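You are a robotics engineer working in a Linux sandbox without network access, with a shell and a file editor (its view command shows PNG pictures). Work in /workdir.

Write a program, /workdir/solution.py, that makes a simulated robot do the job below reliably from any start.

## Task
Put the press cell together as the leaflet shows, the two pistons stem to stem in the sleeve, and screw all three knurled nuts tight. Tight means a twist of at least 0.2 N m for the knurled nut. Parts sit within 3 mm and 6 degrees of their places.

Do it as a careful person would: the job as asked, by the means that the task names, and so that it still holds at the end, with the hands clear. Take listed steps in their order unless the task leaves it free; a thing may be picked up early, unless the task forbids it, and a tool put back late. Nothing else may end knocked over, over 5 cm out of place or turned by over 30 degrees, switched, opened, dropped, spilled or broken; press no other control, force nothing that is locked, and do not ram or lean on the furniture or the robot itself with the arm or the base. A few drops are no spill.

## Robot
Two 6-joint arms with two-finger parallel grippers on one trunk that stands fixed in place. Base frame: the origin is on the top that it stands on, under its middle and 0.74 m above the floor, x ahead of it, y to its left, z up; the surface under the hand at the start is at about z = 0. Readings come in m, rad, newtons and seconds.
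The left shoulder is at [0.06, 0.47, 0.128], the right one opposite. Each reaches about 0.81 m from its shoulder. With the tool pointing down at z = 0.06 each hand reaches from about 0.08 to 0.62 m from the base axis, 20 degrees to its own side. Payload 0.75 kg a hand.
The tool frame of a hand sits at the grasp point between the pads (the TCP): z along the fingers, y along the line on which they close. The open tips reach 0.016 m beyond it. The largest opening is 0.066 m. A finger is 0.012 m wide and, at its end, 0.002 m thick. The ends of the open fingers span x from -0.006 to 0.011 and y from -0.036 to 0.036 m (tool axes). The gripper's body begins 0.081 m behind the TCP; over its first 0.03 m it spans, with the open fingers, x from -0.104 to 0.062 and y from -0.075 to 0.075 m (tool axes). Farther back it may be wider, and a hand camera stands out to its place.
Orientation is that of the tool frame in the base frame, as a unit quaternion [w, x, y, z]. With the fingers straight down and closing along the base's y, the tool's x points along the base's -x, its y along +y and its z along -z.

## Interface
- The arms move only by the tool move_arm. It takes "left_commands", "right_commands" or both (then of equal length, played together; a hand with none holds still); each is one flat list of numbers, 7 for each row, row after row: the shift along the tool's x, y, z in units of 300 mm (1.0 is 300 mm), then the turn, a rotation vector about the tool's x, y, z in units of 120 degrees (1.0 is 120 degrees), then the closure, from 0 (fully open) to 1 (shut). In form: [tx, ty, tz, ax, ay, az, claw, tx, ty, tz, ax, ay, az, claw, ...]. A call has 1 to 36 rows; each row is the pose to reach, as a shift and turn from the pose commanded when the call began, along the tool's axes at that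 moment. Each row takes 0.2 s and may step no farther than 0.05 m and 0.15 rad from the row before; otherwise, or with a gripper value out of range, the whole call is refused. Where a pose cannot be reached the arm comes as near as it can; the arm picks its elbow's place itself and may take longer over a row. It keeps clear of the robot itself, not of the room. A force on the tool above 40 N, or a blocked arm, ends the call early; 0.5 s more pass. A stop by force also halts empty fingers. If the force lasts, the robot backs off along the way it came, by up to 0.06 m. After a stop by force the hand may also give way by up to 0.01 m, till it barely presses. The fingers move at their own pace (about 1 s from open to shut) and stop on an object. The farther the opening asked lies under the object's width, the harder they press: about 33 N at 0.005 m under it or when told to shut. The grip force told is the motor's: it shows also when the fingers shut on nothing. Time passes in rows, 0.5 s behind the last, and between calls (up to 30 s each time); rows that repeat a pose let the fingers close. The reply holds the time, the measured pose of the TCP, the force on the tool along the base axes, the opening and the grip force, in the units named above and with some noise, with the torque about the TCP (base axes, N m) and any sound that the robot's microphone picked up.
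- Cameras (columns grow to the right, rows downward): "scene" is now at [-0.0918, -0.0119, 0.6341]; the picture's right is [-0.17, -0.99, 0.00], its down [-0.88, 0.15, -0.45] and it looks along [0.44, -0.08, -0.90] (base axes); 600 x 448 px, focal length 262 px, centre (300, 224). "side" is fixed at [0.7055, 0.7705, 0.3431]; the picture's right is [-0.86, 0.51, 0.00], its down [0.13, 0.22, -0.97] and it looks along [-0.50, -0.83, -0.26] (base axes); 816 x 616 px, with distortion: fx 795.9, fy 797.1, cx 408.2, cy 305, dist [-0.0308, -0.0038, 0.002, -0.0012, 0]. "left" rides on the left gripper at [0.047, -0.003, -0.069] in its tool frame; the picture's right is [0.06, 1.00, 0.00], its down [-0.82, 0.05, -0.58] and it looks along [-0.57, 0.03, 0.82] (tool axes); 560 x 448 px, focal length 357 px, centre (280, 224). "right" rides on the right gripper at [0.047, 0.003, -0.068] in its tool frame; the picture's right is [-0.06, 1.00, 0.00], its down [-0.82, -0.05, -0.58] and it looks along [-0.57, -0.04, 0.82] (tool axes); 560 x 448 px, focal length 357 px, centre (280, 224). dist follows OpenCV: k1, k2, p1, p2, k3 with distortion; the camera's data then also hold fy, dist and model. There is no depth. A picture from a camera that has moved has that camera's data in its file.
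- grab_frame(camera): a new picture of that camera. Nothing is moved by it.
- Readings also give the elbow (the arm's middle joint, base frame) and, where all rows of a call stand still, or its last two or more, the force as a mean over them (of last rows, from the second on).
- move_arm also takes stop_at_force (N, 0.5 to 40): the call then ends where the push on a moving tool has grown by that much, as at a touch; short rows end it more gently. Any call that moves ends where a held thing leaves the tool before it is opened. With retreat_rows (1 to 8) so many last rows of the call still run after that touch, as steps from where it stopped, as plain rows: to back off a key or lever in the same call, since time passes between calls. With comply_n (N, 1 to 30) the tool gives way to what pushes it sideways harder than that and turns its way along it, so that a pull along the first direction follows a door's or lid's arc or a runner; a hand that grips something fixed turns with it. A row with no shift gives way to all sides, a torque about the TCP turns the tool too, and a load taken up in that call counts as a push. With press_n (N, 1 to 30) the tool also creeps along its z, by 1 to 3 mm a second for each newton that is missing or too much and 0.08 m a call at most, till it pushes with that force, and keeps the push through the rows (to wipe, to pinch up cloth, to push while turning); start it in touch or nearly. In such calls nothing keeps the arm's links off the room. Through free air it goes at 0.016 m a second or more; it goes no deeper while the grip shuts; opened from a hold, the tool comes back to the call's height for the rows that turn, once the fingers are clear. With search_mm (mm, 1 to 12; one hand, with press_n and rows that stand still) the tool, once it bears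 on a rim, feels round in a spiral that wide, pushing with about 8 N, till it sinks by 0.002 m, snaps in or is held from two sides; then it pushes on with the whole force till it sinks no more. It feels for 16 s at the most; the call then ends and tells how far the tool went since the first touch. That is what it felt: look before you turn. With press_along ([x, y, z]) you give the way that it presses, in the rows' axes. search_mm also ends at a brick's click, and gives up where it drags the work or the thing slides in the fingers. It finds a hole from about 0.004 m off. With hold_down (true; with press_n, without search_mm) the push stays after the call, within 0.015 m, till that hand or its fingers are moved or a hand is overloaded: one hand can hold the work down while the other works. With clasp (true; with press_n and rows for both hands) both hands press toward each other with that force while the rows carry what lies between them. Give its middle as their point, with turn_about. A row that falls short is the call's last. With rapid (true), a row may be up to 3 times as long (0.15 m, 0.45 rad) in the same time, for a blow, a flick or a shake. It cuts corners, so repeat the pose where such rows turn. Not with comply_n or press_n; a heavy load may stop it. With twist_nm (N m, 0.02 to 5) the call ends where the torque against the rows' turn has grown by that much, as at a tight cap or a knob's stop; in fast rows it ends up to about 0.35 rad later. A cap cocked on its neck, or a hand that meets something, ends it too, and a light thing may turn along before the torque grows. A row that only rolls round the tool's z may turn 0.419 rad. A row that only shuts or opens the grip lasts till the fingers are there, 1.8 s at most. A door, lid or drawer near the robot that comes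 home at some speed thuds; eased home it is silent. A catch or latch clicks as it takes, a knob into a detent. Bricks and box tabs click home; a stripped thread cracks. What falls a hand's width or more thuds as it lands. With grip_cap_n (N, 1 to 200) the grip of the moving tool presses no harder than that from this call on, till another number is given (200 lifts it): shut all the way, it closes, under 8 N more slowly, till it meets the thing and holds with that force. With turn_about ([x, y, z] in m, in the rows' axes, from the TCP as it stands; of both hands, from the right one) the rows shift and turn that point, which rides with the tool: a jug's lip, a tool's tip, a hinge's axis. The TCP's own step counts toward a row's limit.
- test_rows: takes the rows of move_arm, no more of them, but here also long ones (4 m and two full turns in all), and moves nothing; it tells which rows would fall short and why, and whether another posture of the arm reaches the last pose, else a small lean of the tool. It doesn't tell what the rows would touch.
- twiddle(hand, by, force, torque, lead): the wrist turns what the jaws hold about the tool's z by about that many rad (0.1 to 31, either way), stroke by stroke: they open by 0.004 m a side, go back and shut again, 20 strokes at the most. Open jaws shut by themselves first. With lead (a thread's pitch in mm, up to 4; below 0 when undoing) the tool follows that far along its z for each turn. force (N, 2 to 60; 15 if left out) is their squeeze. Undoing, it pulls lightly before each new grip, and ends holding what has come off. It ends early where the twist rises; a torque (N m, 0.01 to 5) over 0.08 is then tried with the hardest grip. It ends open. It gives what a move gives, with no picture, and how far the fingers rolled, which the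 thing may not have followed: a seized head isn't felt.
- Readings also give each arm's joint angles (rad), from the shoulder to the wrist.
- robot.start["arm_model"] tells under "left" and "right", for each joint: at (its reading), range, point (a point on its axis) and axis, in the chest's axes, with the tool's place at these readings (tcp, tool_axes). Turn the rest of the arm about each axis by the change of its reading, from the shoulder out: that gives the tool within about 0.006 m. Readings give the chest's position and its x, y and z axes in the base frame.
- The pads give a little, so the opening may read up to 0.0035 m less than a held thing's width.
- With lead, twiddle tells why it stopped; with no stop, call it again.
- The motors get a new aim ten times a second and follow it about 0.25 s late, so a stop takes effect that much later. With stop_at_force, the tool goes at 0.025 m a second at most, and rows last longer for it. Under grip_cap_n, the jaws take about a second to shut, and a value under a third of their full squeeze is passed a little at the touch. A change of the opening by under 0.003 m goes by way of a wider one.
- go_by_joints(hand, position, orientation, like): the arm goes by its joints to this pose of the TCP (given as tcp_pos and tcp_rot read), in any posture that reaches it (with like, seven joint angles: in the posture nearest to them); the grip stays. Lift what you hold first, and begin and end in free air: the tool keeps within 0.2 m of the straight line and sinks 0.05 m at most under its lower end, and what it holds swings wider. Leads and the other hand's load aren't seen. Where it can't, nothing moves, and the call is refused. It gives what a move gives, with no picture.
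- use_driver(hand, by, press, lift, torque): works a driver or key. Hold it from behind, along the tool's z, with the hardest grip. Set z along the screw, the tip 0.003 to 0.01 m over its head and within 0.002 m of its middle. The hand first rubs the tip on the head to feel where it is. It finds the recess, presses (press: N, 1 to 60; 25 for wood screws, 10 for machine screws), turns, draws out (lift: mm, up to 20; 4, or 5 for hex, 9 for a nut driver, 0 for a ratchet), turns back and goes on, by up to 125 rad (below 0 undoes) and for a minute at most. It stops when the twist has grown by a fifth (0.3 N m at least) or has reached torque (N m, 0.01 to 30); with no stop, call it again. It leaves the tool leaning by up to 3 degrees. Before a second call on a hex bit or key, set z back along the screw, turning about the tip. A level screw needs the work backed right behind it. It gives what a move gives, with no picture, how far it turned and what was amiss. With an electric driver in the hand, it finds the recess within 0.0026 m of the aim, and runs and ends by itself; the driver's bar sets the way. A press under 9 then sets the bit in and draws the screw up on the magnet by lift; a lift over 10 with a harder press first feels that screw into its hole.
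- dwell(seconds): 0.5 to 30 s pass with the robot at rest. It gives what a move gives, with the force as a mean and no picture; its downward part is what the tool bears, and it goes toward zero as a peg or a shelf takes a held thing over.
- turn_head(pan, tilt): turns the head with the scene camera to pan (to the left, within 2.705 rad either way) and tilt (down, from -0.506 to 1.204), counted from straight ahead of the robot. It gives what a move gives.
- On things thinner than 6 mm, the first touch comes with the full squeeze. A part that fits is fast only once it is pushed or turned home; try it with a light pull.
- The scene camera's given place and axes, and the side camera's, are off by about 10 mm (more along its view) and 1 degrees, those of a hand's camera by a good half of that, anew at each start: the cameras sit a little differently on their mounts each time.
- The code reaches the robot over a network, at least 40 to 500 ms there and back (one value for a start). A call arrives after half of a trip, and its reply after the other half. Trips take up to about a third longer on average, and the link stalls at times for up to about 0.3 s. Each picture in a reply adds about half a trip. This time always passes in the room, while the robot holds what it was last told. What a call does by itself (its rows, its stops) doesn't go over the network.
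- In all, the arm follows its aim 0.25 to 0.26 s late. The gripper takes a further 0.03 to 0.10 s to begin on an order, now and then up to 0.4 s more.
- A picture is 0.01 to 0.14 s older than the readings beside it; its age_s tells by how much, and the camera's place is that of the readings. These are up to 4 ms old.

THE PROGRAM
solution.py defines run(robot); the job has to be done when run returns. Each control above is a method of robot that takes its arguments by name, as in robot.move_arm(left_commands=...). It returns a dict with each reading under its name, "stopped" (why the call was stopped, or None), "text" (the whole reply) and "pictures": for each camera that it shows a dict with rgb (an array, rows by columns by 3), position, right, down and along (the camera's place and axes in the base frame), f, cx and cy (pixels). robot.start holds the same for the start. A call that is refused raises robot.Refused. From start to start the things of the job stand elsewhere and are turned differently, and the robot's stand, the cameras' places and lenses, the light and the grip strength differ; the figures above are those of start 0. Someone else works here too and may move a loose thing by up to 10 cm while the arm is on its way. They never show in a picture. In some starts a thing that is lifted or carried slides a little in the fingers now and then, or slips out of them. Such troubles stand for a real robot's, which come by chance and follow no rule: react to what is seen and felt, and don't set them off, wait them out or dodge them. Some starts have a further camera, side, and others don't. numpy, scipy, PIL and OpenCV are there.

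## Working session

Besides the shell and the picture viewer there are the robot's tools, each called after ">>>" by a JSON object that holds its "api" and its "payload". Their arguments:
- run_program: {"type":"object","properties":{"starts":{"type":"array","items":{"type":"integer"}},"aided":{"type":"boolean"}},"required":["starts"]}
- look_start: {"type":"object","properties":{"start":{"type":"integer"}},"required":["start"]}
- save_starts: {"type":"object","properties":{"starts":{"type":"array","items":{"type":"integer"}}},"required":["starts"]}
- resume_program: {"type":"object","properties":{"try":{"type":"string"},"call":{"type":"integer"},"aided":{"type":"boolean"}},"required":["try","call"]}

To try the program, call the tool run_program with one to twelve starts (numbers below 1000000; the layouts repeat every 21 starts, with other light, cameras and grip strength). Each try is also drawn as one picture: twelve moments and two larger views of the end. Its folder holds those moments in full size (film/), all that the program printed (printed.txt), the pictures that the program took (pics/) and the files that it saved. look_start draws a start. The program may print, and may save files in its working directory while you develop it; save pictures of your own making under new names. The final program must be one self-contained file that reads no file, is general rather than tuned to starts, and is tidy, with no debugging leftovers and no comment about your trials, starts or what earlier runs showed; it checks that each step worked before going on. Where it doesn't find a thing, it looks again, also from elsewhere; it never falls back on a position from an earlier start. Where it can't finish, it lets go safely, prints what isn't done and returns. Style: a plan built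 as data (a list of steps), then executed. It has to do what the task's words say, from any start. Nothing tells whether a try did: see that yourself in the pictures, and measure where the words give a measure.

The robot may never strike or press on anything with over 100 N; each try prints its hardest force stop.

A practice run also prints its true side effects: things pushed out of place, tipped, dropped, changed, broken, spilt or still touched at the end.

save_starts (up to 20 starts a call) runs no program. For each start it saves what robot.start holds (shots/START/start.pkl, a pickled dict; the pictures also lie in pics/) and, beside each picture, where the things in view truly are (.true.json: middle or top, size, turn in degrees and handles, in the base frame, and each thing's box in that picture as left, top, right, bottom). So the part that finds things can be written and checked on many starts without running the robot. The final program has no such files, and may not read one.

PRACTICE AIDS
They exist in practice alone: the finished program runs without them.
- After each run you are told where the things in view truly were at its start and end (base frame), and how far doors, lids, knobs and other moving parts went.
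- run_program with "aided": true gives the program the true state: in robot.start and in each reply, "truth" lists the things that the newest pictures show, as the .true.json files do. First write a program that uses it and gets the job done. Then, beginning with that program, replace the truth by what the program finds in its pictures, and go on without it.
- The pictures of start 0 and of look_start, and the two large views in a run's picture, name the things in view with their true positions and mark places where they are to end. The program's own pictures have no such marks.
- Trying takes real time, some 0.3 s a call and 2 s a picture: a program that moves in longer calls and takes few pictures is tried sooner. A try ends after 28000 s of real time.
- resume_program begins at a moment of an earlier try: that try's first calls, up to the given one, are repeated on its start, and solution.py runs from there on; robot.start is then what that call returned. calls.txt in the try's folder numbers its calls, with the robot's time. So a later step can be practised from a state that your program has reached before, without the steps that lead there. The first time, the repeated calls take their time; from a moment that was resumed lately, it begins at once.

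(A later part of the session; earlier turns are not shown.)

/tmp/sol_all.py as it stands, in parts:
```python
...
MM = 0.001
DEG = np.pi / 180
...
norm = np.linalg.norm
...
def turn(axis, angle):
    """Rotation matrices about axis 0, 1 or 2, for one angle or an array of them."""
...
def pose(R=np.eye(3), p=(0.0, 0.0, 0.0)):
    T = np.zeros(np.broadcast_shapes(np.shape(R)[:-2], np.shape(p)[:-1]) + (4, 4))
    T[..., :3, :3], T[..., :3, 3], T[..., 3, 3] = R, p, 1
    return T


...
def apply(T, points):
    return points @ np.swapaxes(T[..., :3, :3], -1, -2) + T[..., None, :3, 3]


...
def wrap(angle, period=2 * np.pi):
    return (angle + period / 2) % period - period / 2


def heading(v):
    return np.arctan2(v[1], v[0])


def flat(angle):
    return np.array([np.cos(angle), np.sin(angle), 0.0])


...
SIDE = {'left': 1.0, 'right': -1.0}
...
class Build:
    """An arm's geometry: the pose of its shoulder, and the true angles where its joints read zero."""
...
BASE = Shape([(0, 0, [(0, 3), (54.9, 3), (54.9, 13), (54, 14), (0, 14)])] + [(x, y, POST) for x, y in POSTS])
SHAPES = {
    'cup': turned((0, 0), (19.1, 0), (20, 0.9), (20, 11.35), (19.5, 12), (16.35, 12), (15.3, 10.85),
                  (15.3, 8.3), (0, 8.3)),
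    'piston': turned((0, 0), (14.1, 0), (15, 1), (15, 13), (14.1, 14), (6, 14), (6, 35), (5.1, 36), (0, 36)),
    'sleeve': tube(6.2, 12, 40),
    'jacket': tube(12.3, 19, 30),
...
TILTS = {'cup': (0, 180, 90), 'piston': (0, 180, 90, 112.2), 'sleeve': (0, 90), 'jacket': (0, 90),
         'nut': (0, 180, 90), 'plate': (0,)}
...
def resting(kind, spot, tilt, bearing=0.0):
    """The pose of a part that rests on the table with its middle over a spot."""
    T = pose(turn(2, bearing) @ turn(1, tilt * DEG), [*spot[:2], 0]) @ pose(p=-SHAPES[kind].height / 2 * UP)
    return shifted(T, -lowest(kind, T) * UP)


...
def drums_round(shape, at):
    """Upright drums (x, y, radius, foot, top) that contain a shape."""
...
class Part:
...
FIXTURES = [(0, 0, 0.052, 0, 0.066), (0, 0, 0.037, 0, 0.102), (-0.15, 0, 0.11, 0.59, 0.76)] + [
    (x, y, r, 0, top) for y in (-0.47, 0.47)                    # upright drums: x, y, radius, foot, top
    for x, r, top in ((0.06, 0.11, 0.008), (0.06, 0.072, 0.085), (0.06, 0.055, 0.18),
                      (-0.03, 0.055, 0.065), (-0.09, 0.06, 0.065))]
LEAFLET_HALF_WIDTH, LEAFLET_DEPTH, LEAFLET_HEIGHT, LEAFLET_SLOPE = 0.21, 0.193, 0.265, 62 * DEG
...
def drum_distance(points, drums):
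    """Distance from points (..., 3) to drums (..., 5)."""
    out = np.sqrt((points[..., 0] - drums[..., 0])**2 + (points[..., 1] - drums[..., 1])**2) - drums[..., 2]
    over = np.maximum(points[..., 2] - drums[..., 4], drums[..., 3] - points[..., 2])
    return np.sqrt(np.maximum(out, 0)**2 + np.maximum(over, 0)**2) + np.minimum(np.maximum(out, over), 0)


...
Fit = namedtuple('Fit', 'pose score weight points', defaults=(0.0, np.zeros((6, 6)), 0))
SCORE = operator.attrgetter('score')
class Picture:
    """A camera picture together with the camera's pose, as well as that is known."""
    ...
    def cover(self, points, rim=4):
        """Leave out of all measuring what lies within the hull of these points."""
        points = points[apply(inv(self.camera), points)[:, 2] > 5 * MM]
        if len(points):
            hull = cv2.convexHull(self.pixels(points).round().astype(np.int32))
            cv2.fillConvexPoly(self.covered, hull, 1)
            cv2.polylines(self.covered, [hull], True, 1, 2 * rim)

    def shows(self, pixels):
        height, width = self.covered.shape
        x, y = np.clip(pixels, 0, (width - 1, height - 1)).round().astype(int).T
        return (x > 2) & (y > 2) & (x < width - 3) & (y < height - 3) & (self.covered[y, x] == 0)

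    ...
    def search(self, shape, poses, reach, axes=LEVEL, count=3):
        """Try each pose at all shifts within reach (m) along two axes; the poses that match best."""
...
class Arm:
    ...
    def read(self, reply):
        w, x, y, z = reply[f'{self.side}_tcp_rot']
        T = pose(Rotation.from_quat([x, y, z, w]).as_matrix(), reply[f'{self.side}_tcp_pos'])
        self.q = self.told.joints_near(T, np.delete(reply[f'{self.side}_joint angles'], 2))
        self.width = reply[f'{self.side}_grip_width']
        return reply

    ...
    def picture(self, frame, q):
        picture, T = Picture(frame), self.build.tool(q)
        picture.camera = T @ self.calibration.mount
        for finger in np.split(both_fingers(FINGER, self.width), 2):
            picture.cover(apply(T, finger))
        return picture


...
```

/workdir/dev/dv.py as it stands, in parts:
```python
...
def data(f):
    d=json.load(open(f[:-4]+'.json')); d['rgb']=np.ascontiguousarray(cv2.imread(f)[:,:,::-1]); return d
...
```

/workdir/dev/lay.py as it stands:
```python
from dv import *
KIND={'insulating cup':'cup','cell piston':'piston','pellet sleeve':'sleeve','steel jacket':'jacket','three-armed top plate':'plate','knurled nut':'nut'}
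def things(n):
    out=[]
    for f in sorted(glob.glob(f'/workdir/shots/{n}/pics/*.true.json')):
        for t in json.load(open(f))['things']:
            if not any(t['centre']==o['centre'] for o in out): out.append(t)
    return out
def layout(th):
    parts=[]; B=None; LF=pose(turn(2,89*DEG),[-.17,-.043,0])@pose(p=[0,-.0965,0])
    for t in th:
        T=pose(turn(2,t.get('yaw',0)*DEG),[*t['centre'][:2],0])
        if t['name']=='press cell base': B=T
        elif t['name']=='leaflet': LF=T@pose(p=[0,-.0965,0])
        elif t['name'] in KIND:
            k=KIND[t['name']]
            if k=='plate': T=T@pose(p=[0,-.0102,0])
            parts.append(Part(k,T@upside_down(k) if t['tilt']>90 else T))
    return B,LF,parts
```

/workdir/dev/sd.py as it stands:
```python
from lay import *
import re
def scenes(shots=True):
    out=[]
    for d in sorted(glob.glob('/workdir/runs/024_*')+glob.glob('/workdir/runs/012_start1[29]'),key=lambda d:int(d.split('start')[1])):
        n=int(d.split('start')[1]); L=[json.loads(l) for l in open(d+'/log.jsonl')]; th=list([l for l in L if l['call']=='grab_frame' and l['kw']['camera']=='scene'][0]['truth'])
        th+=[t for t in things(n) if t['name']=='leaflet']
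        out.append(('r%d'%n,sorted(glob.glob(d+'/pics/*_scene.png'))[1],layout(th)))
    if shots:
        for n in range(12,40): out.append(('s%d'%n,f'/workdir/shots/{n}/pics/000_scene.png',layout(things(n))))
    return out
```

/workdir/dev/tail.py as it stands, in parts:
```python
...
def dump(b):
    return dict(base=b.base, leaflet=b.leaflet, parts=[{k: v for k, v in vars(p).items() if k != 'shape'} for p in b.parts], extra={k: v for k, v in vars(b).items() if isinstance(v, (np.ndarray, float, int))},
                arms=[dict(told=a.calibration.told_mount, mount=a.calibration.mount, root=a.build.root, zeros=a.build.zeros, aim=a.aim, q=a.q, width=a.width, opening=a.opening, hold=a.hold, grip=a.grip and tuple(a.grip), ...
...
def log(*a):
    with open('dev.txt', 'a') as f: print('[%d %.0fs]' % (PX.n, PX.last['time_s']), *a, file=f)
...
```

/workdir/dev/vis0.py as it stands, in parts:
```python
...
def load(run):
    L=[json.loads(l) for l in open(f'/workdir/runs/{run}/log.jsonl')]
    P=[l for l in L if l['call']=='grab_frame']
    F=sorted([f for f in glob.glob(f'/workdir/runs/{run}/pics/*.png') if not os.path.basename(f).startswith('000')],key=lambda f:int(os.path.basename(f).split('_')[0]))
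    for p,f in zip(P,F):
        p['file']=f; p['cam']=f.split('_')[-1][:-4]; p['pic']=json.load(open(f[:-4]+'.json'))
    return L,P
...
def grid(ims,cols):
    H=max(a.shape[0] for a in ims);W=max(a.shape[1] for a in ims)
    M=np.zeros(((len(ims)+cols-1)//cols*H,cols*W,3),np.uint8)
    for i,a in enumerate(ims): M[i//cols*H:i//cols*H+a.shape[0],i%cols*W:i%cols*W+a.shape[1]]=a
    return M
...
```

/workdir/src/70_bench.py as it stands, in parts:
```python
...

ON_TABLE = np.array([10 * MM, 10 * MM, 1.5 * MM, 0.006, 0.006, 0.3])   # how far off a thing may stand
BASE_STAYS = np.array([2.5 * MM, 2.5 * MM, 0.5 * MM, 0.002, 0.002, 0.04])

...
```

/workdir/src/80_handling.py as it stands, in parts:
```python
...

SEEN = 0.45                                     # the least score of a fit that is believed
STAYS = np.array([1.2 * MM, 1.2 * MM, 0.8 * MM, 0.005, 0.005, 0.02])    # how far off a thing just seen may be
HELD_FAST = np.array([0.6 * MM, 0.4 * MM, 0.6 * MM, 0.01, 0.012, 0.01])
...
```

View /workdir/v/a.png

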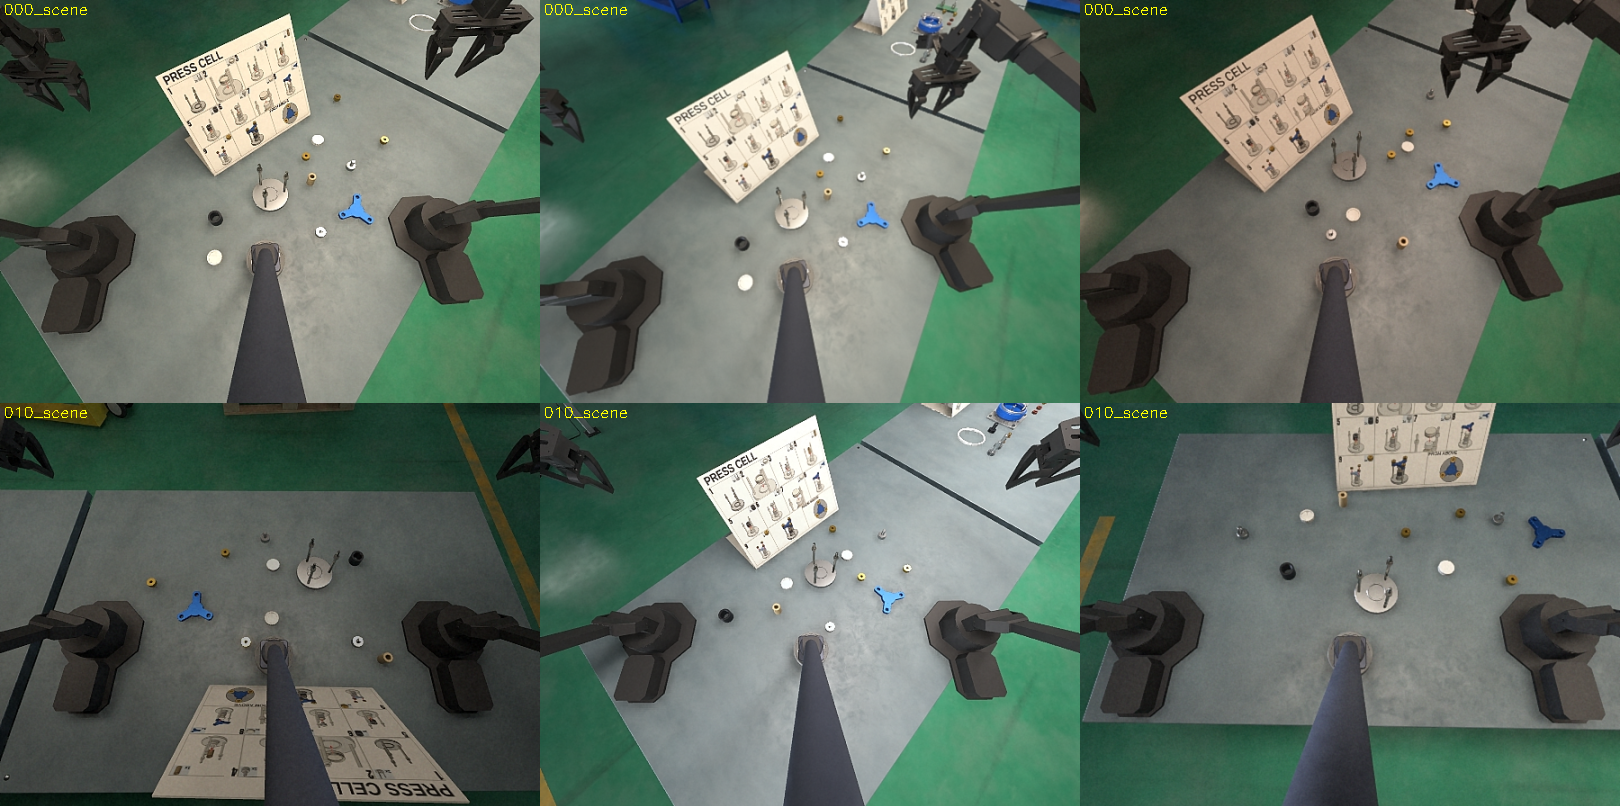

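```bash
cd /workdir && cat > src/45_finding.py <<'EOF'


# ---------------------------------------------------------------- finding things in pictures

SEEN = 0.45                                     # the least score of a fit that is believed
ON_TABLE = np.array([10 * MM, 10 * MM, 1.5 * MM, 0.006, 0.006, 0.3])    # how far off a thing may stand
SHOULDERS = np.array([Build(side).root[:3, 3] * [1, 1, 0] for side in SIDE])
LEAFLET_CORNERS = np.array([(x * LEAFLET_HALF_WIDTH, y, z) for x in (-1, 1) for y, z in (
    (0, 0), (LEAFLET_HEIGHT / np.tan(LEAFLET_SLOPE), LEAFLET_HEIGHT))])


def lattice(gap, height=0.0):
    """Level places round the robot, in rows and columns, and which of them an arm can reach."""
    x, y = np.meshgrid(np.arange(-0.2, 0.76, gap), np.arange(-0.8, 0.81, gap))
    places = np.dstack([x, y, np.full(x.shape, height)])
    return places, norm(places[:, :, None] - SHOULDERS, axis=-1).min(-1) < 0.72


def tints(tone, among):
    """How much brighter and warmer each pixel is than the grey table, and whether it is free of green."""
    red, green, blue = np.moveaxis(np.log(tone + 1.0), -1, 0)
    plain = np.abs(green - (red + blue) / 2) < 0.045
    table = among & plain & (green > np.percentile(green[among], 70) - 0.25)
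    return *(tint - np.median(tint[table] if table.any() else tint) for tint in (green, red - blue)), plain


def find_leaflet(picture):
    """The leaflet's pose: where its sheet covers the most of cream and the least of table and floor."""
    bright, warm, plain = tints(picture.tone, picture.covered == 0)
    cream = plain & (warm + 0.4 * bright > 0.075) & (warm > 0.02) & (warm < 0.2)
    cream = cv2.morphologyEx(cream.astype(np.uint8), cv2.MORPH_CLOSE, np.ones((5, 5)))
    evidence = np.where(cream, 1, np.where(plain & (bright < -0.2), 0, -1)).astype(np.float32)

    def stand(x, y, angle):
        return pose(turn(2, angle), [x, y, 0]) @ pose(p=-LEAFLET_CORNERS.mean(0) * [1, 1, 0])

    def covers(place):
        sheet = np.zeros_like(cream)
        corners = picture.pixels(apply(stand(*place), LEAFLET_CORNERS))
        cv2.fillConvexPoly(sheet, cv2.convexHull(np.clip(corners, -2000, 2000).round().astype(np.int32)), 1)
        return cv2.mean(evidence, sheet)[0] * cv2.countNonZero(sheet)

    densest = cv2.minMaxLoc(cv2.GaussianBlur(cream.astype(np.float32), (0, 0), 40, borderType=cv2.BORDER_CONSTANT))[3]
    middle, rng = picture.ground(np.array(densest), LEAFLET_HEIGHT / 2), np.random.default_rng(0)
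    places = [np.array([*middle[:2], angle]) for angle in np.arange(0, 360, 30) * DEG]
    for scale, keep in zip(0.7**np.arange(11), [12, 8, 6, 4, 3, 2, 2, 1, 1, 1, 1]):
        steps = rng.normal(0, [0.05, 0.05, 0.25], (50, 3)) * scale
        places = sorted((max([place, *(place + steps)], key=covers) for place in places), key=covers)[-keep:]
    return stand(*places[0]) if covers(places[0]) > 0.02 * picture.scale(middle)**2 else None


def find_bases(picture):
    """Fits of the base anywhere within reach, the best first."""
    places, near = lattice(0.16)
    starts = [start for place in places[near & (norm(places, axis=-1) > 0)]
              for start in picture.search(BASE, pose(turn(2, np.arange(0, 120, 10) * DEG), place), 0.085, count=1)]
    fits = [picture.fit(BASE, start, ON_TABLE * [1, 1, 6, 3, 3, 1]) for start in starts
            if drum_distance(start[:3, 3], np.array(FIXTURES)).min() > 0.03]
    return sorted(fits, key=SCORE, reverse=True)


def blobs(picture):
    """Places where something small stands out from the table, each with how much; the plainest first."""
    places, near = lattice(2.5 * MM, 8 * MM)
    pixels = picture.pixels(places).astype(np.float32)
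    shown = picture.shows(pixels.reshape(-1, 2)).reshape(near.shape)
    if not (shown & near).any():
        return []
    top = cv2.remap(np.clip(picture.tone * 0.95, 0, 255).astype(np.uint8), pixels, None, cv2.INTER_LINEAR)
    fill = cv2.blur(top * shown[..., None].astype(np.float32), (41, 41)) / (
        cv2.blur(shown.astype(np.float32), (41, 41))[..., None] + 1e-4)
    ground = cv2.medianBlur(np.where(shown[..., None], top, fill).astype(np.uint8), 41)
    bright, _, plain = tints(ground, shown & near)
    contrast = np.minimum(norm(top.astype(np.float32) - ground, axis=2), 40) * shown
    spot = cv2.GaussianBlur(contrast, (0, 0), 3.5)
    ring = cv2.circle(np.zeros((29, 29), np.uint8), (14, 14), 14, 1)
    salience = (spot - 0.5 * cv2.dilate(spot, ring)) * (shown & near & plain & (bright > -0.25))
    peaks = (spot >= cv2.dilate(spot, np.ones((17, 17)))) & (salience > 3)
    return sorted(zip(salience[peaks], places[peaks]), key=lambda blob: -blob[0])


def merit(fit):
    """How much of a picture a fit explains."""
    return (fit.score - 0.3) * fit.points


def attitudes(kind, spot, tilt):
    """The poses, in all bearings that look different, of a part that rests at a spot with this tilt."""
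    bearings = range(0, 120, 6) if kind == 'plate' else range(0, 360, 12) if tilt % 180 else [0]
    return np.array([resting(kind, spot, tilt, bearing * DEG) for bearing in bearings])


def identify(picture, spot):
    """The part that rests at about this spot, or None."""
    found = []
    for lying in (False, True):
        for kind in SHAPES:
            for tilt in (tilt for tilt in TILTS[kind] if bool(tilt % 180) == lying):
                starts = picture.search(SHAPES[kind], attitudes(kind, spot, tilt), max(0.018, SHAPES[kind].radius))
                found += [(picture.fit(SHAPES[kind], T, ON_TABLE, pose(p=T[:3, 3])), kind) for T in starts]
        fit, kind = max((pair for pair in found if pair[0].score > SEEN + 0.05), key=lambda pair: merit(pair[0]),
                        default=(Fit(None), None))
        if fit.score > 0.6:
            break
    identify.found = found  # dev
    return Part(kind, fit.pose) if merit(fit) > 8 else None
EOF
python3 - <<'EOF'
p='/workdir/src/70_bench.py'; s=open(p).read()
s=s.replace("ON_TABLE = np.array([10 * MM, 10 * MM, 1.5 * MM, 0.006, 0.006, 0.3])   # how far off a thing may stand\n","")
open(p,'w').write(s)
p='/workdir/src/80_handling.py'; s=open(p).read()
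s=s.replace("SEEN = 0.45                                     # the least score of a fit that is believed\n","")
open(p,'w').write(s)
p='/workdir/dev/sd.py'; s=open(p).read()
s=s.replace("th+=[t for t in things(n) if t['name']=='leaflet']","th+=[t for t in things((n+21)%42 if n<19 else n)+things(n) if t['name']=='leaflet']").replace("layout(things(n))))","layout([t for t in things(n%21) if t['name']=='leaflet']+things(n))))")
open(p,'w').write(s)
EOF
cd dev; cat > t35.py <<'EOF'
from sd import *
import time
ims=[]
for name,f,(B,LF,parts) in scenes():
    p=Picture(data(f)); t=time.time(); L=find_leaflet(p); t1=time.time()
    p.cover(apply(L,LEAFLET_CORNERS),2); F=find_bases(p); t2=time.time()
    e=lambda A,B,per:np.r_[(A-B)[:2,3]*1e3,wrap(heading(A[:3,0])-heading(B[:3,0]),per*DEG)/DEG].round(0)
    sec=max([g.score for g in F if norm((g.pose-F[0].pose)[:2,3])>.05],default=0)
    print(name,'leaflet',e(L,LF,360),'base %.2f (%.2f)'%(F[0].score,sec),B is not None and e(F[0].pose,B,120),'%.1f %.1f'%(t1-t,t2-t1))
EOF
timeout 550 python3 t35.py
```

```text
r0 leaflet [ -5. -14.   0.] base 0.72 (0.37) [-9. -8. -0.] 0.4 7.7
r1 leaflet [ 1.  2. -1.] base 0.86 (0.53) [-4. -2. -1.] 0.4 7.2
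r2 leaflet [13. -8.  1.] base 0.76 (0.43) [17. -2. -1.] 0.4 7.3
r3 leaflet [-13.   3.   1.] base 0.82 (0.44) [-7. -1. -0.] 0.4 7.4
r4 leaflet [12. 24. -0.] base 0.78 (0.42) [ 4. 18.  1.] 0.4 7.3
r5 leaflet [ 8.  1. -1.] base 0.81 (0.49) [-2. -6. -0.] 0.4 7.4
r6 leaflet [-10.  14.   3.] base 0.79 (0.45) [ 2. 16.  1.] 0.4 7.2
r7 leaflet [-1. -1. -0.] base 0.77 (0.37) [ 5.  2. -1.] 0.4 7.4
r8 leaflet [ 4. 21. -1.] base 0.70 (0.37) [ 4. 18.  0.] 0.4 7.4
r9 leaflet [-1.  8.  0.] base 0.76 (0.47) [ 2. 10. -0.] 0.4 6.8
r10 leaflet [-5. -0. -1.] base 0.81 (0.51) [-12.   2.  -1.] 0.4 7.0
r11 leaflet [-58.  38.   1.] base 0.79 (0.35) [ 7. 13.  1.] 0.4 7.0
r12 leaflet [14.  4. -1.] base 0.74 (0.35) [15. -3.  0.] 0.4 6.6
r19 leaflet [-10. -10.   2.] base 0.73 (0.38) [-8. -7. -1.] 0.4 6.6
s12 leaflet [  9. -11.   1.] base 0.71 (0.37) [ 15. -16.   0.] 0.4 5.8
s13 leaflet [ 480.   23. -145.] base 0.82 (0.53) [ 5. -1. -1.] 0.4 7.3
s14 leaflet [20. -4.  1.] base 0.69 (0.36) [ 2.  5. -0.] 0.4 7.1
s15 leaflet [-20.  39.  -7.] base 0.81 (0.43) [ 0. -1.  2.] 0.4 7.1
s16 leaflet [-16.  -3.   2.] base 0.81 (0.43) [-6. -5.  1.] 0.4 6.7
s17 leaflet [ -4. -55.  -1.] base 0.77 (0.32) [8. 1. 0.] 0.4 7.3
s18 leaflet [ -1. -12.   1.] base 0.77 (0.33) [-1. -8. -0.] 0.4 6.0
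s19 leaflet [-12. -10.   1.] base 0.74 (0.35) [-8. -7. -0.] 0.4 6.7
s20 leaflet [-18. -15.  -1.] base 0.78 (0.43) [-8. -9. -1.] 0.4 6.5
s21 leaflet [-4. 20.  2.] base 0.82 (0.45) [10. 14. -0.] 0.4 7.3
s22 leaflet [-0. -5. -1.] base 0.82 (0.42) [-6. -3. -1.] 0.4 6.6
s23 leaflet [-15.   8.   1.] base 0.75 (0.40) [-1.  8. -0.] 0.4 7.1
s24 leaflet [-15.   4.   2.] base 0.82 (0.37) [-18.   4.  -0.] 0.4 6.5
s25 leaflet [14.  3. -3.] base 0.79 (0.43) [ 7. -5. -0.] 0.4 7.2
s26 leaflet [31. 11.  1.] base 0.82 (0.46) [26.  6.  0.] 0.4 6.7
s27 leaflet [ 23. -12.   1.] base 0.85 (0.42) [ 24. -20.  -0.] 0.4 6.3
s28 leaflet [11. 20. -1.] base 0.78 (0.51) [ 3.  7. -0.] 0.4 6.7
s29 leaflet [6. 1. 1.] base 0.65 (0.40) [-9.  1. -2.] 0.4 7.6
s30 leaflet [18. 19. -2.] base 0.78 (0.53) [ 1. -1. -0.] 0.4 7.4
s31 leaflet [10. 14. -1.] base 0.82 (0.40) [ 1.  3. -0.] 0.4 6.9
s32 leaflet [-68.   8.   0.] base 0.80 (0.43) [ -3. -15.   1.] 0.4 7.8
s33 leaflet [22. -5.  0.] base 0.77 (0.61) [10. -4. -0.] 0.4 6.7
s34 leaflet [ 455.   36. -145.] base 0.75 (0.48) [-21.  13.   1.] 0.4 7.2
s35 leaflet [-19.  -5.   1.] base 0.77 (0.49) [-26.  -3.   0.] 0.4 6.8
s36 leaflet [-28.  31.  -8.] base 0.80 (0.45) [  9. -14.   1.] 0.4 7.4
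s37 leaflet [-9.  4.  2.] base 0.75 (0.50) [-4.  6. -0.] 0.4 7.4
s38 leaflet [-16. -72.  -1.] base 0.78 (0.55) [ -2. -12.   1.] 0.4 7.0
s39 leaflet [-23.   8.   1.] base 0.80 (0.40) [-22.   5.   1.] 0.4 6.6
```

```bash
cd /workdir && sed -i 's/    return sorted(fits, key=SCORE, reverse=True)/    return sorted(fits, key=merit, reverse=True)/' src/45_finding.py && cd dev && cat > t36.py <<'EOF'
from sd import *
import time
ims=[]; C=pickle.load(open('/tmp/c36.pkl','rb')) if os.path.exists('/tmp/c36.pkl') else {}
def ring(d): return np.array([(*(np.array(d[:2])+d[2]*flat(a)[:2]),z) for a in np.arange(0,6.28,.4) for z in d[3:]])
for name,f,(B,LF,parts) in scenes():
    p=Picture(data(f))
    if name not in C: L=find_leaflet(p); p.cover(apply(L,LEAFLET_CORNERS),2); C[name]=L,find_bases(p)[0]
    L,F=C[name]; p.cover(apply(L,LEAFLET_CORNERS),2)
    for d in drums_round(BASE,F.pose): p.cover(ring(d),1)
    for d in FIXTURES[:2]+FIXTURES[3:]: p.cover(ring(d),1)
    t=time.time(); bl=blobs(p); t=time.time()-t; off=(F.pose-B)[:2,3]; used=set(); s=[]
    for sal,pl in bl:
        d=[norm(q.middle[:2]+off-pl[:2]) for q in parts]; k=int(np.argmin(d))
        if d[k]<.03+.03*(parts[k].kind=='plate'): used.add(k); s.append('%s%.0f'%(parts[k].kind[:2],sal))
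        else: s.append('[%.0f]'%sal)
    print(name,*s,'MISS',[q.kind for k,q in enumerate(parts) if k not in used],'%.1f'%t)
    a=p.rgb[:,:,::-1].copy()
    for sal,pl in bl: x,y=p.pixels(pl[None])[0].astype(int); cv2.circle(a,(x,y),10,(0,0,255)); cv2.putText(a,'%.0f'%sal,(x+8,y-8),0,.35,(0,255,255))
    ims.append(a)
pickle.dump(C,open('/tmp/c36.pkl','wb')); cv2.imwrite('/workdir/v/a.png',grid([ims[k] for k in (0,2,4,6,8,12)],3))
EOF
timeout 550 python3 t36.py
```

```text
r0 cu31 cu30 ja30 nu30 nu29 sl29 pi28 pi21 pl21 nu21 [19] [19] [19] [19] [18] [15] [14] [11] [10] [10] [7] [6] [6] [5] [5] [4] [4] [3] [3] [3] [3] [3] MISS [] 0.1
r1 cu33 cu32 nu32 nu31 nu31 ja30 sl29 pi28 pi22 pl21 [20] [20] [19] [19] [19] [18] [15] [10] [10] [10] [7] [6] [6] [5] [5] [5] [5] [5] [4] [4] [4] [4] [4] [4] [3] MISS [] 0.1
r2 cu32 cu32 nu31 nu31 ja31 nu30 pi26 pi25 sl25 [24] pl21 [20] [19] [18] [17] [15] [15] [12] [8] [7] [7] [6] [6] [6] [6] [6] [6] [5] [5] [4] [4] [4] [4] [4] [4] [4] [3] [3] [3] [3] [3] [3] [3] [3] [3] [3] [3] [3] [3] [3] MISS [] 0.1
r3 cu34 ja31 nu30 cu29 nu29 pi27 nu26 sl25 pi21 pl21 [20] [20] [19] [19] [19] [19] [13] [10] [10] [8] [7] [7] [6] [6] [6] [6] [6] [6] [5] [5] [4] [4] [4] [4] [4] [4] [4] [4] [3] [3] [3] [3] [3] [3] [3] MISS [] 0.1
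r4 cu33 ja30 nu29 nu27 pi26 cu24 [22] pl21 nu21 sl20 [20] [20] [19] [19] [19] pi19 [14] [14] [13] [11] [10] [9] [8] [6] [6] [5] [5] [5] [5] [5] [4] [4] [4] [4] [4] [3] [3] [3] [3] [3] [3] MISS [] 0.1
r5 cu33 nu31 cu30 ja29 sl29 nu28 nu26 pi26 pi25 pl21 [20] [20] [19] [19] [19] [19] [19] [17] [15] [7] [7] [7] [7] [7] [7] [6] [5] [5] [5] [4] [4] [4] [4] [4] [4] [4] [4] [3] [3] [3] [3] [3] [3] [3] [3] [3] MISS [] 0.1
r6 cu33 [32] nu32 cu31 nu31 ja30 nu27 pi25 sl25 pi23 [22] pl21 [21] [20] [20] [19] [19] [19] [17] [14] [10] [9] [9] [8] [8] [7] [6] [6] [5] [5] [5] [5] [4] [4] [4] [4] [4] [4] [3] [3] [3] [3] MISS [] 0.1
r7 cu33 ja32 cu31 nu31 nu31 nu30 pi28 sl26 pi23 [21] pl21 [21] [20] [20] [19] [19] [19] [19] [19] [19] [17] [16] [14] [14] [14] [13] [12] [11] [9] [9] [6] [5] [5] [5] [4] [4] [4] [4] [4] [4] [3] [3] [3] [3] [3] [3] [3] MISS [] 0.1
r8 ja33 cu33 cu33 nu31 nu30 [30] sl27 nu26 [21] pl21 [19] [19] [18] [18] [18] [18] [18] [18] [18] [18] [18] [18] [17] [17] pi16 [16] pi14 [13] [13] [8] [7] [7] [6] [5] [5] [5] [4] [4] [4] [4] [4] [3] [3] [3] [3] [3] [3] MISS [] 0.1
r9 cu34 cu33 [33] ja31 nu30 pi29 sl27 nu27 nu26 pl21 pi20 [20] [20] [19] [19] [19] [18] [17] [16] [15] [15] [10] [10] [8] [7] [7] [7] [7] [7] [7] [5] [5] [5] [4] [4] [4] [4] [4] [3] [3] [3] [3] MISS [] 0.1
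r10 cu33 ja32 nu32 cu31 nu31 pi30 nu29 sl23 pl21 [20] [20] [20] [19] [19] [19] [19] [19] pi18 [13] [11] [11] [10] [9] [6] [6] [6] [6] [6] [5] [5] [5] [5] [5] [4] [4] [4] [4] [4] [4] [4] [4] [4] [4] [3] [3] [3] [3] [3] [3] [3] [3] MISS [] 0.1
r11 cu32 nu31 ja31 cu31 nu29 nu28 sl27 pi21 pl21 [19] [19] [19] pi19 [16] [15] [13] [12] [11] [11] [10] [9] [8] [8] [8] [8] [7] [6] [4] [4] [4] [4] [4] [4] [4] [4] [3] [3] [3] [3] [3] [3] MISS [] 0.1
r12 nu32 nu32 nu31 cu31 ja28 cu25 pi21 pl21 [19] [18] [18] sl18 pi17 [17] [15] [15] [15] [15] [11] [8] [8] [6] [6] [6] [5] [5] [5] [4] [4] [3] [3] [3] [3] [3] [3] [3] [3] [3] [3] [3] MISS [] 0.1
r19 cu34 ja33 cu32 nu31 nu31 nu31 sl29 pi24 pi21 pl21 [20] [20] [19] [19] [19] [19] [19] [19] [15] [14] [14] [14] [14] [10] [9] [9] [8] [7] [7] [7] [6] [6] [5] [5] [5] [4] [4] [4] [4] [4] [4] [4] [4] [4] [4] [3] [3] [3] [3] [3] [3] [3] MISS [] 0.1
s12 nu32 cu32 nu30 nu29 ja29 cu26 pi24 [23] [21] [21] pl21 [19] pi18 [18] sl18 [14] [13] [12] [12] [12] [11] [9] [8] [8] [6] [6] [6] [6] [6] [6] [5] [4] [4] [4] [4] [4] [4] [4] [3] [3] [3] [3] [3] [3] MISS [] 0.1
s13 cu33 cu31 ja31 nu30 nu30 nu29 pi29 pi26 sl24 [21] pl21 [20] [20] [19] [19] [19] [19] [18] [17] [14] [12] [9] [8] [8] [7] [7] [7] [6] [6] [5] [5] [4] [4] [4] [4] [4] [4] [4] [3] [3] [3] [3] [3] MISS [] 0.1
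s14 nu32 pi31 nu31 cu31 nu30 cu29 ja28 sl24 [23] [22] [22] [21] pl21 [21] pi14 [13] [10] [8] [8] [5] [5] [5] [5] [5] [4] [4] [4] [4] [4] [4] [4] [3] [3] [3] MISS [] 0.1
s15 cu33 cu33 nu31 ja30 nu30 sl29 nu28 pi27 pi26 [23] pl21 [20] [19] [19] [19] [19] [17] [15] [15] [12] [11] [8] [8] [8] [7] [7] [6] [5] [5] [5] [4] [4] [4] [4] [4] [4] [4] [3] [3] [3] [3] [3] [3] [3] [3] [3] MISS [] 0.1
s16 cu32 nu32 ja32 cu31 sl29 nu28 nu27 pi25 [23] [22] [21] [21] pl21 [20] [20] [19] [19] [19] pi19 [18] [16] [8] [7] [7] [6] [6] [6] [5] [5] [5] [5] [4] [4] [4] [4] [4] [4] [4] [3] [3] [3] [3] [3] [3] MISS [] 0.1
s17 cu32 nu32 ja31 nu31 nu30 sl29 cu29 pi27 pi27 [22] pl21 [20] [19] [19] [19] [19] [19] [13] [12] [10] [8] [8] [7] [7] [7] [6] [6] [6] [5] [5] [5] [5] [4] [4] [4] [4] [4] [4] [4] [4] [3] [3] [3] [3] [3] [3] [3] [3] MISS [] 0.1
s18 cu32 ja32 nu31 cu31 nu30 sl29 nu29 pi22 [22] [21] pl21 [20] pi20 [19] [19] [19] [17] [17] [16] [16] [13] [9] [7] [6] [6] [6] [6] [5] [5] [5] [5] [5] [4] [4] [4] [4] [4] [4] [3] [3] [3] [3] MISS [] 0.1
s19 ja33 cu33 cu32 nu31 nu31 nu31 sl29 pi26 [24] [22] [22] [22] [22] [21] pl21 [20] [20] [20] [20] [19] [19] pl19 [19] [19] pi19 [19] [18] [16] [14] [12] [12] [11] [8] [7] [6] [6] [5] [5] [4] [4] [4] [4] [4] [4] [4] [4] [3] [3] [3] [3] [3] MISS [] 0.1
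s20 cu32 cu31 nu31 ja30 nu30 nu27 sl27 [26] pi23 [21] pl21 [20] pi19 [19] [18] [10] [8] [8] [7] [7] [6] [6] [6] [6] [5] [4] [4] [4] [4] [4] [4] [4] [4] [4] [4] [4] [4] [3] [3] [3] [3] [3] [3] [3] [3] MISS [] 0.1
s21 cu32 cu31 sl30 nu30 nu29 pi29 ja27 nu24 pl21 pi20 [20] [19] [19] [19] [19] [19] [19] [19] [19] [19] [17] [16] [16] [15] [12] [12] [11] [10] [9] [8] [6] [6] [6] [5] [5] [5] [5] [5] [4] [4] [4] [4] [4] [4] [4] [4] [4] [3] [3] [3] [3] [3] [3] MISS [] 0.1
s22 nu31 cu31 ja31 cu31 [29] nu28 sl27 nu27 pi24 pi21 pl21 [20] [20] [19] [19] [19] [19] [19] [19] [16] [10] [10] [8] [7] [6] [6] [6] [6] [6] [5] [5] [4] [4] [4] [4] [4] [4] [4] [3] [3] [3] [3] [3] [3] [3] [3] [3] MISS [] 0.1
s23 cu33 ja31 nu31 nu31 pi30 nu29 cu28 pi28 sl23 [22] [21] pl21 [20] [20] [19] [19] [19] [19] [19] [19] [19] [19] [19] [16] [16] [12] [11] [8] [7] [6] [6] [5] [5] [5] [5] [4] [4] [4] [4] [4] [4] [4] [4] [4] [4] [3] [3] [3] [3] [3] [3] MISS [] 0.1
s24 cu33 ja32 nu32 nu31 sl31 nu29 cu29 pi27 pi22 [21] pl21 [21] [21] [20] [20] [19] [19] [19] [19] [12] [10] [10] [7] [7] [7] [6] [6] [6] [5] [4] [4] [4] [4] [4] [4] [3] [3] [3] MISS [] 0.1
s25 cu33 ja31 nu28 nu28 pi26 sl25 cu22 pl21 pi21 [21] [21] nu20 [20] [20] [14] [12] [11] [9] [9] [7] [7] [6] [6] [6] [5] [5] [5] [5] [4] [4] [4] [4] [4] [3] [3] [3] [3] [3] [3] [3] [3] MISS [] 0.1
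s26 cu32 cu31 ja30 nu29 nu27 sl27 nu27 pi26 [22] [22] pi21 pl21 [20] [20] [20] [19] [19] [19] [17] [16] [16] [15] [13] [12] [9] [9] [8] [8] [7] [7] [6] [6] [5] [4] [4] [4] [4] [4] [4] [4] [3] [3] [3] [3] [3] [3] [3] MISS [] 0.1
s27 cu32 nu32 cu31 ja30 nu27 sl26 nu26 pi25 pi23 [23] pl21 [20] [20] [19] [15] [11] [10] [8] [8] [7] [7] [6] [6] [5] [5] [5] [5] [5] [4] [4] [4] [4] [4] [4] [4] [4] [4] [4] [4] [4] [3] [3] [3] [3] MISS [] 0.1
s28 cu33 nu32 cu32 ja31 pi30 nu30 nu29 sl28 [24] [21] pi21 pl21 [20] [20] [20] [20] [20] [20] [20] [19] [19] [19] [14] [14] [13] [11] [9] [9] [8] [7] [6] [6] [6] [6] [6] [5] [5] [4] [4] [4] [4] [4] [3] [3] [3] [3] [3] MISS [] 0.1
s29 nu32 cu32 ja32 cu32 nu31 nu29 sl24 [23] [21] [21] [21] pl21 [20] [19] [18] pi18 [18] pi17 [7] [6] [6] [6] [5] [5] [5] [5] [5] [5] [4] [4] [4] [4] [4] [4] [4] [3] [3] [3] [3] MISS [] 0.1
s30 cu33 cu32 ja31 nu30 sl30 nu29 nu28 pi26 pi25 pl21 [20] [20] [20] [20] [20] [19] [19] [18] [16] [15] [14] [11] [9] [9] [9] [8] [8] [8] [7] [6] [6] [6] [5] [5] [5] [4] [4] [4] [4] [4] [4] [4] [4] [4] [4] [4] [4] [4] [4] [3] [3] [3] [3] [3] [3] [3] MISS [] 0.1
s31 ja33 cu31 nu31 cu29 nu29 pi26 [21] pl21 [20] [20] nu20 sl20 [19] [19] pi18 [16] [15] [13] [12] [9] [7] [6] [6] [5] [5] [5] [5] [5] [4] [4] [4] [4] [4] [4] [4] [4] [4] [3] [3] [3] [3] [3] MISS [] 0.1
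s32 cu32 ja31 cu30 nu27 nu24 pi24 sl24 nu23 [21] pl21 [21] pi21 [20] [19] [19] [19] [19] [19] [19] [19] [16] [14] [13] [13] [12] [9] [8] [7] [6] [5] [5] [4] [4] [4] [4] [4] [4] [4] [4] [4] [3] [3] MISS [] 0.1
s33 nu32 cu31 nu31 nu30 [30] ja28 [27] cu26 pi25 [21] pl21 [20] pi19 [19] sl18 [15] [14] [11] [10] [9] [8] [8] [7] [7] [7] [6] [5] [5] [5] [5] [5] [5] [4] [4] [4] [4] [4] [4] [4] [4] [4] [3] [3] [3] [3] [3] [3] [3] [3] [3] MISS [] 0.1
s34 cu34 cu34 ja32 nu30 pi30 nu29 nu26 pi24 sl22 [22] pl21 [21] [20] [20] [20] [20] [20] [20] [20] [19] [19] [19] [13] [12] [12] [11] [11] [10] [10] [8] [8] [6] [5] [5] [5] [5] [4] [4] [4] [3] [3] [3] [3] [3] [3] [3] [3] [3] [3] MISS [] 0.1
s35 cu32 nu32 nu31 nu30 cu30 ja28 sl27 pi27 [24] [23] [21] pl21 [21] [21] [20] [19] pi16 [16] [8] [6] [6] [5] [5] [4] [4] [4] [4] [4] [4] [4] [4] [4] [4] [3] [3] [3] [3] [3] [3] [3] MISS [] 0.1
s36 cu33 cu33 nu31 ja31 nu29 nu28 pi27 sl27 pi27 [21] [21] pl21 [20] [19] [19] [19] [19] [19] [19] [19] [17] [15] [15] [15] [14] [13] [12] [10] [9] [9] [9] [9] [7] [7] [6] [5] [5] [5] [5] [4] [4] [4] [4] [4] [4] [4] [3] [3] [3] [3] [3] [3] [3] [3] [3] [3] MISS [] 0.1
s37 cu33 cu32 ja31 nu31 nu29 sl26 nu23 pi22 [22] pl21 [21] [21] [20] [19] [19] [19] [16] pi16 [12] [9] [8] [8] [8] [7] [6] [6] [6] [5] [5] [4] [4] [4] [4] [4] [4] [4] [4] [3] [3] [3] [3] [3] MISS [] 0.1
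s38 nu33 nu32 cu32 nu32 sl31 ja30 cu29 pi28 pi28 [25] [21] pl21 [21] [21] [18] [18] [15] [15] [15] [12] [11] [10] [9] [7] [7] [7] [6] [6] [6] [5] [5] [5] [5] [5] [5] [5] [4] [4] [4] [4] [4] [4] [4] [4] [4] [3] [3] [3] [3] MISS [] 0.1
s39 nu31 ja31 nu31 cu30 nu30 sl30 cu30 pi24 pi22 [21] pl21 [21] [20] [20] [19] [19] [19] [18] [18] [18] [16] [11] [10] [10] [9] [8] [8] [6] [6] [6] [6] [6] [5] [5] [4] [4] [4] [4] [4] [3] [3] [3] [3] [3] [3] MISS [] 0.1
```

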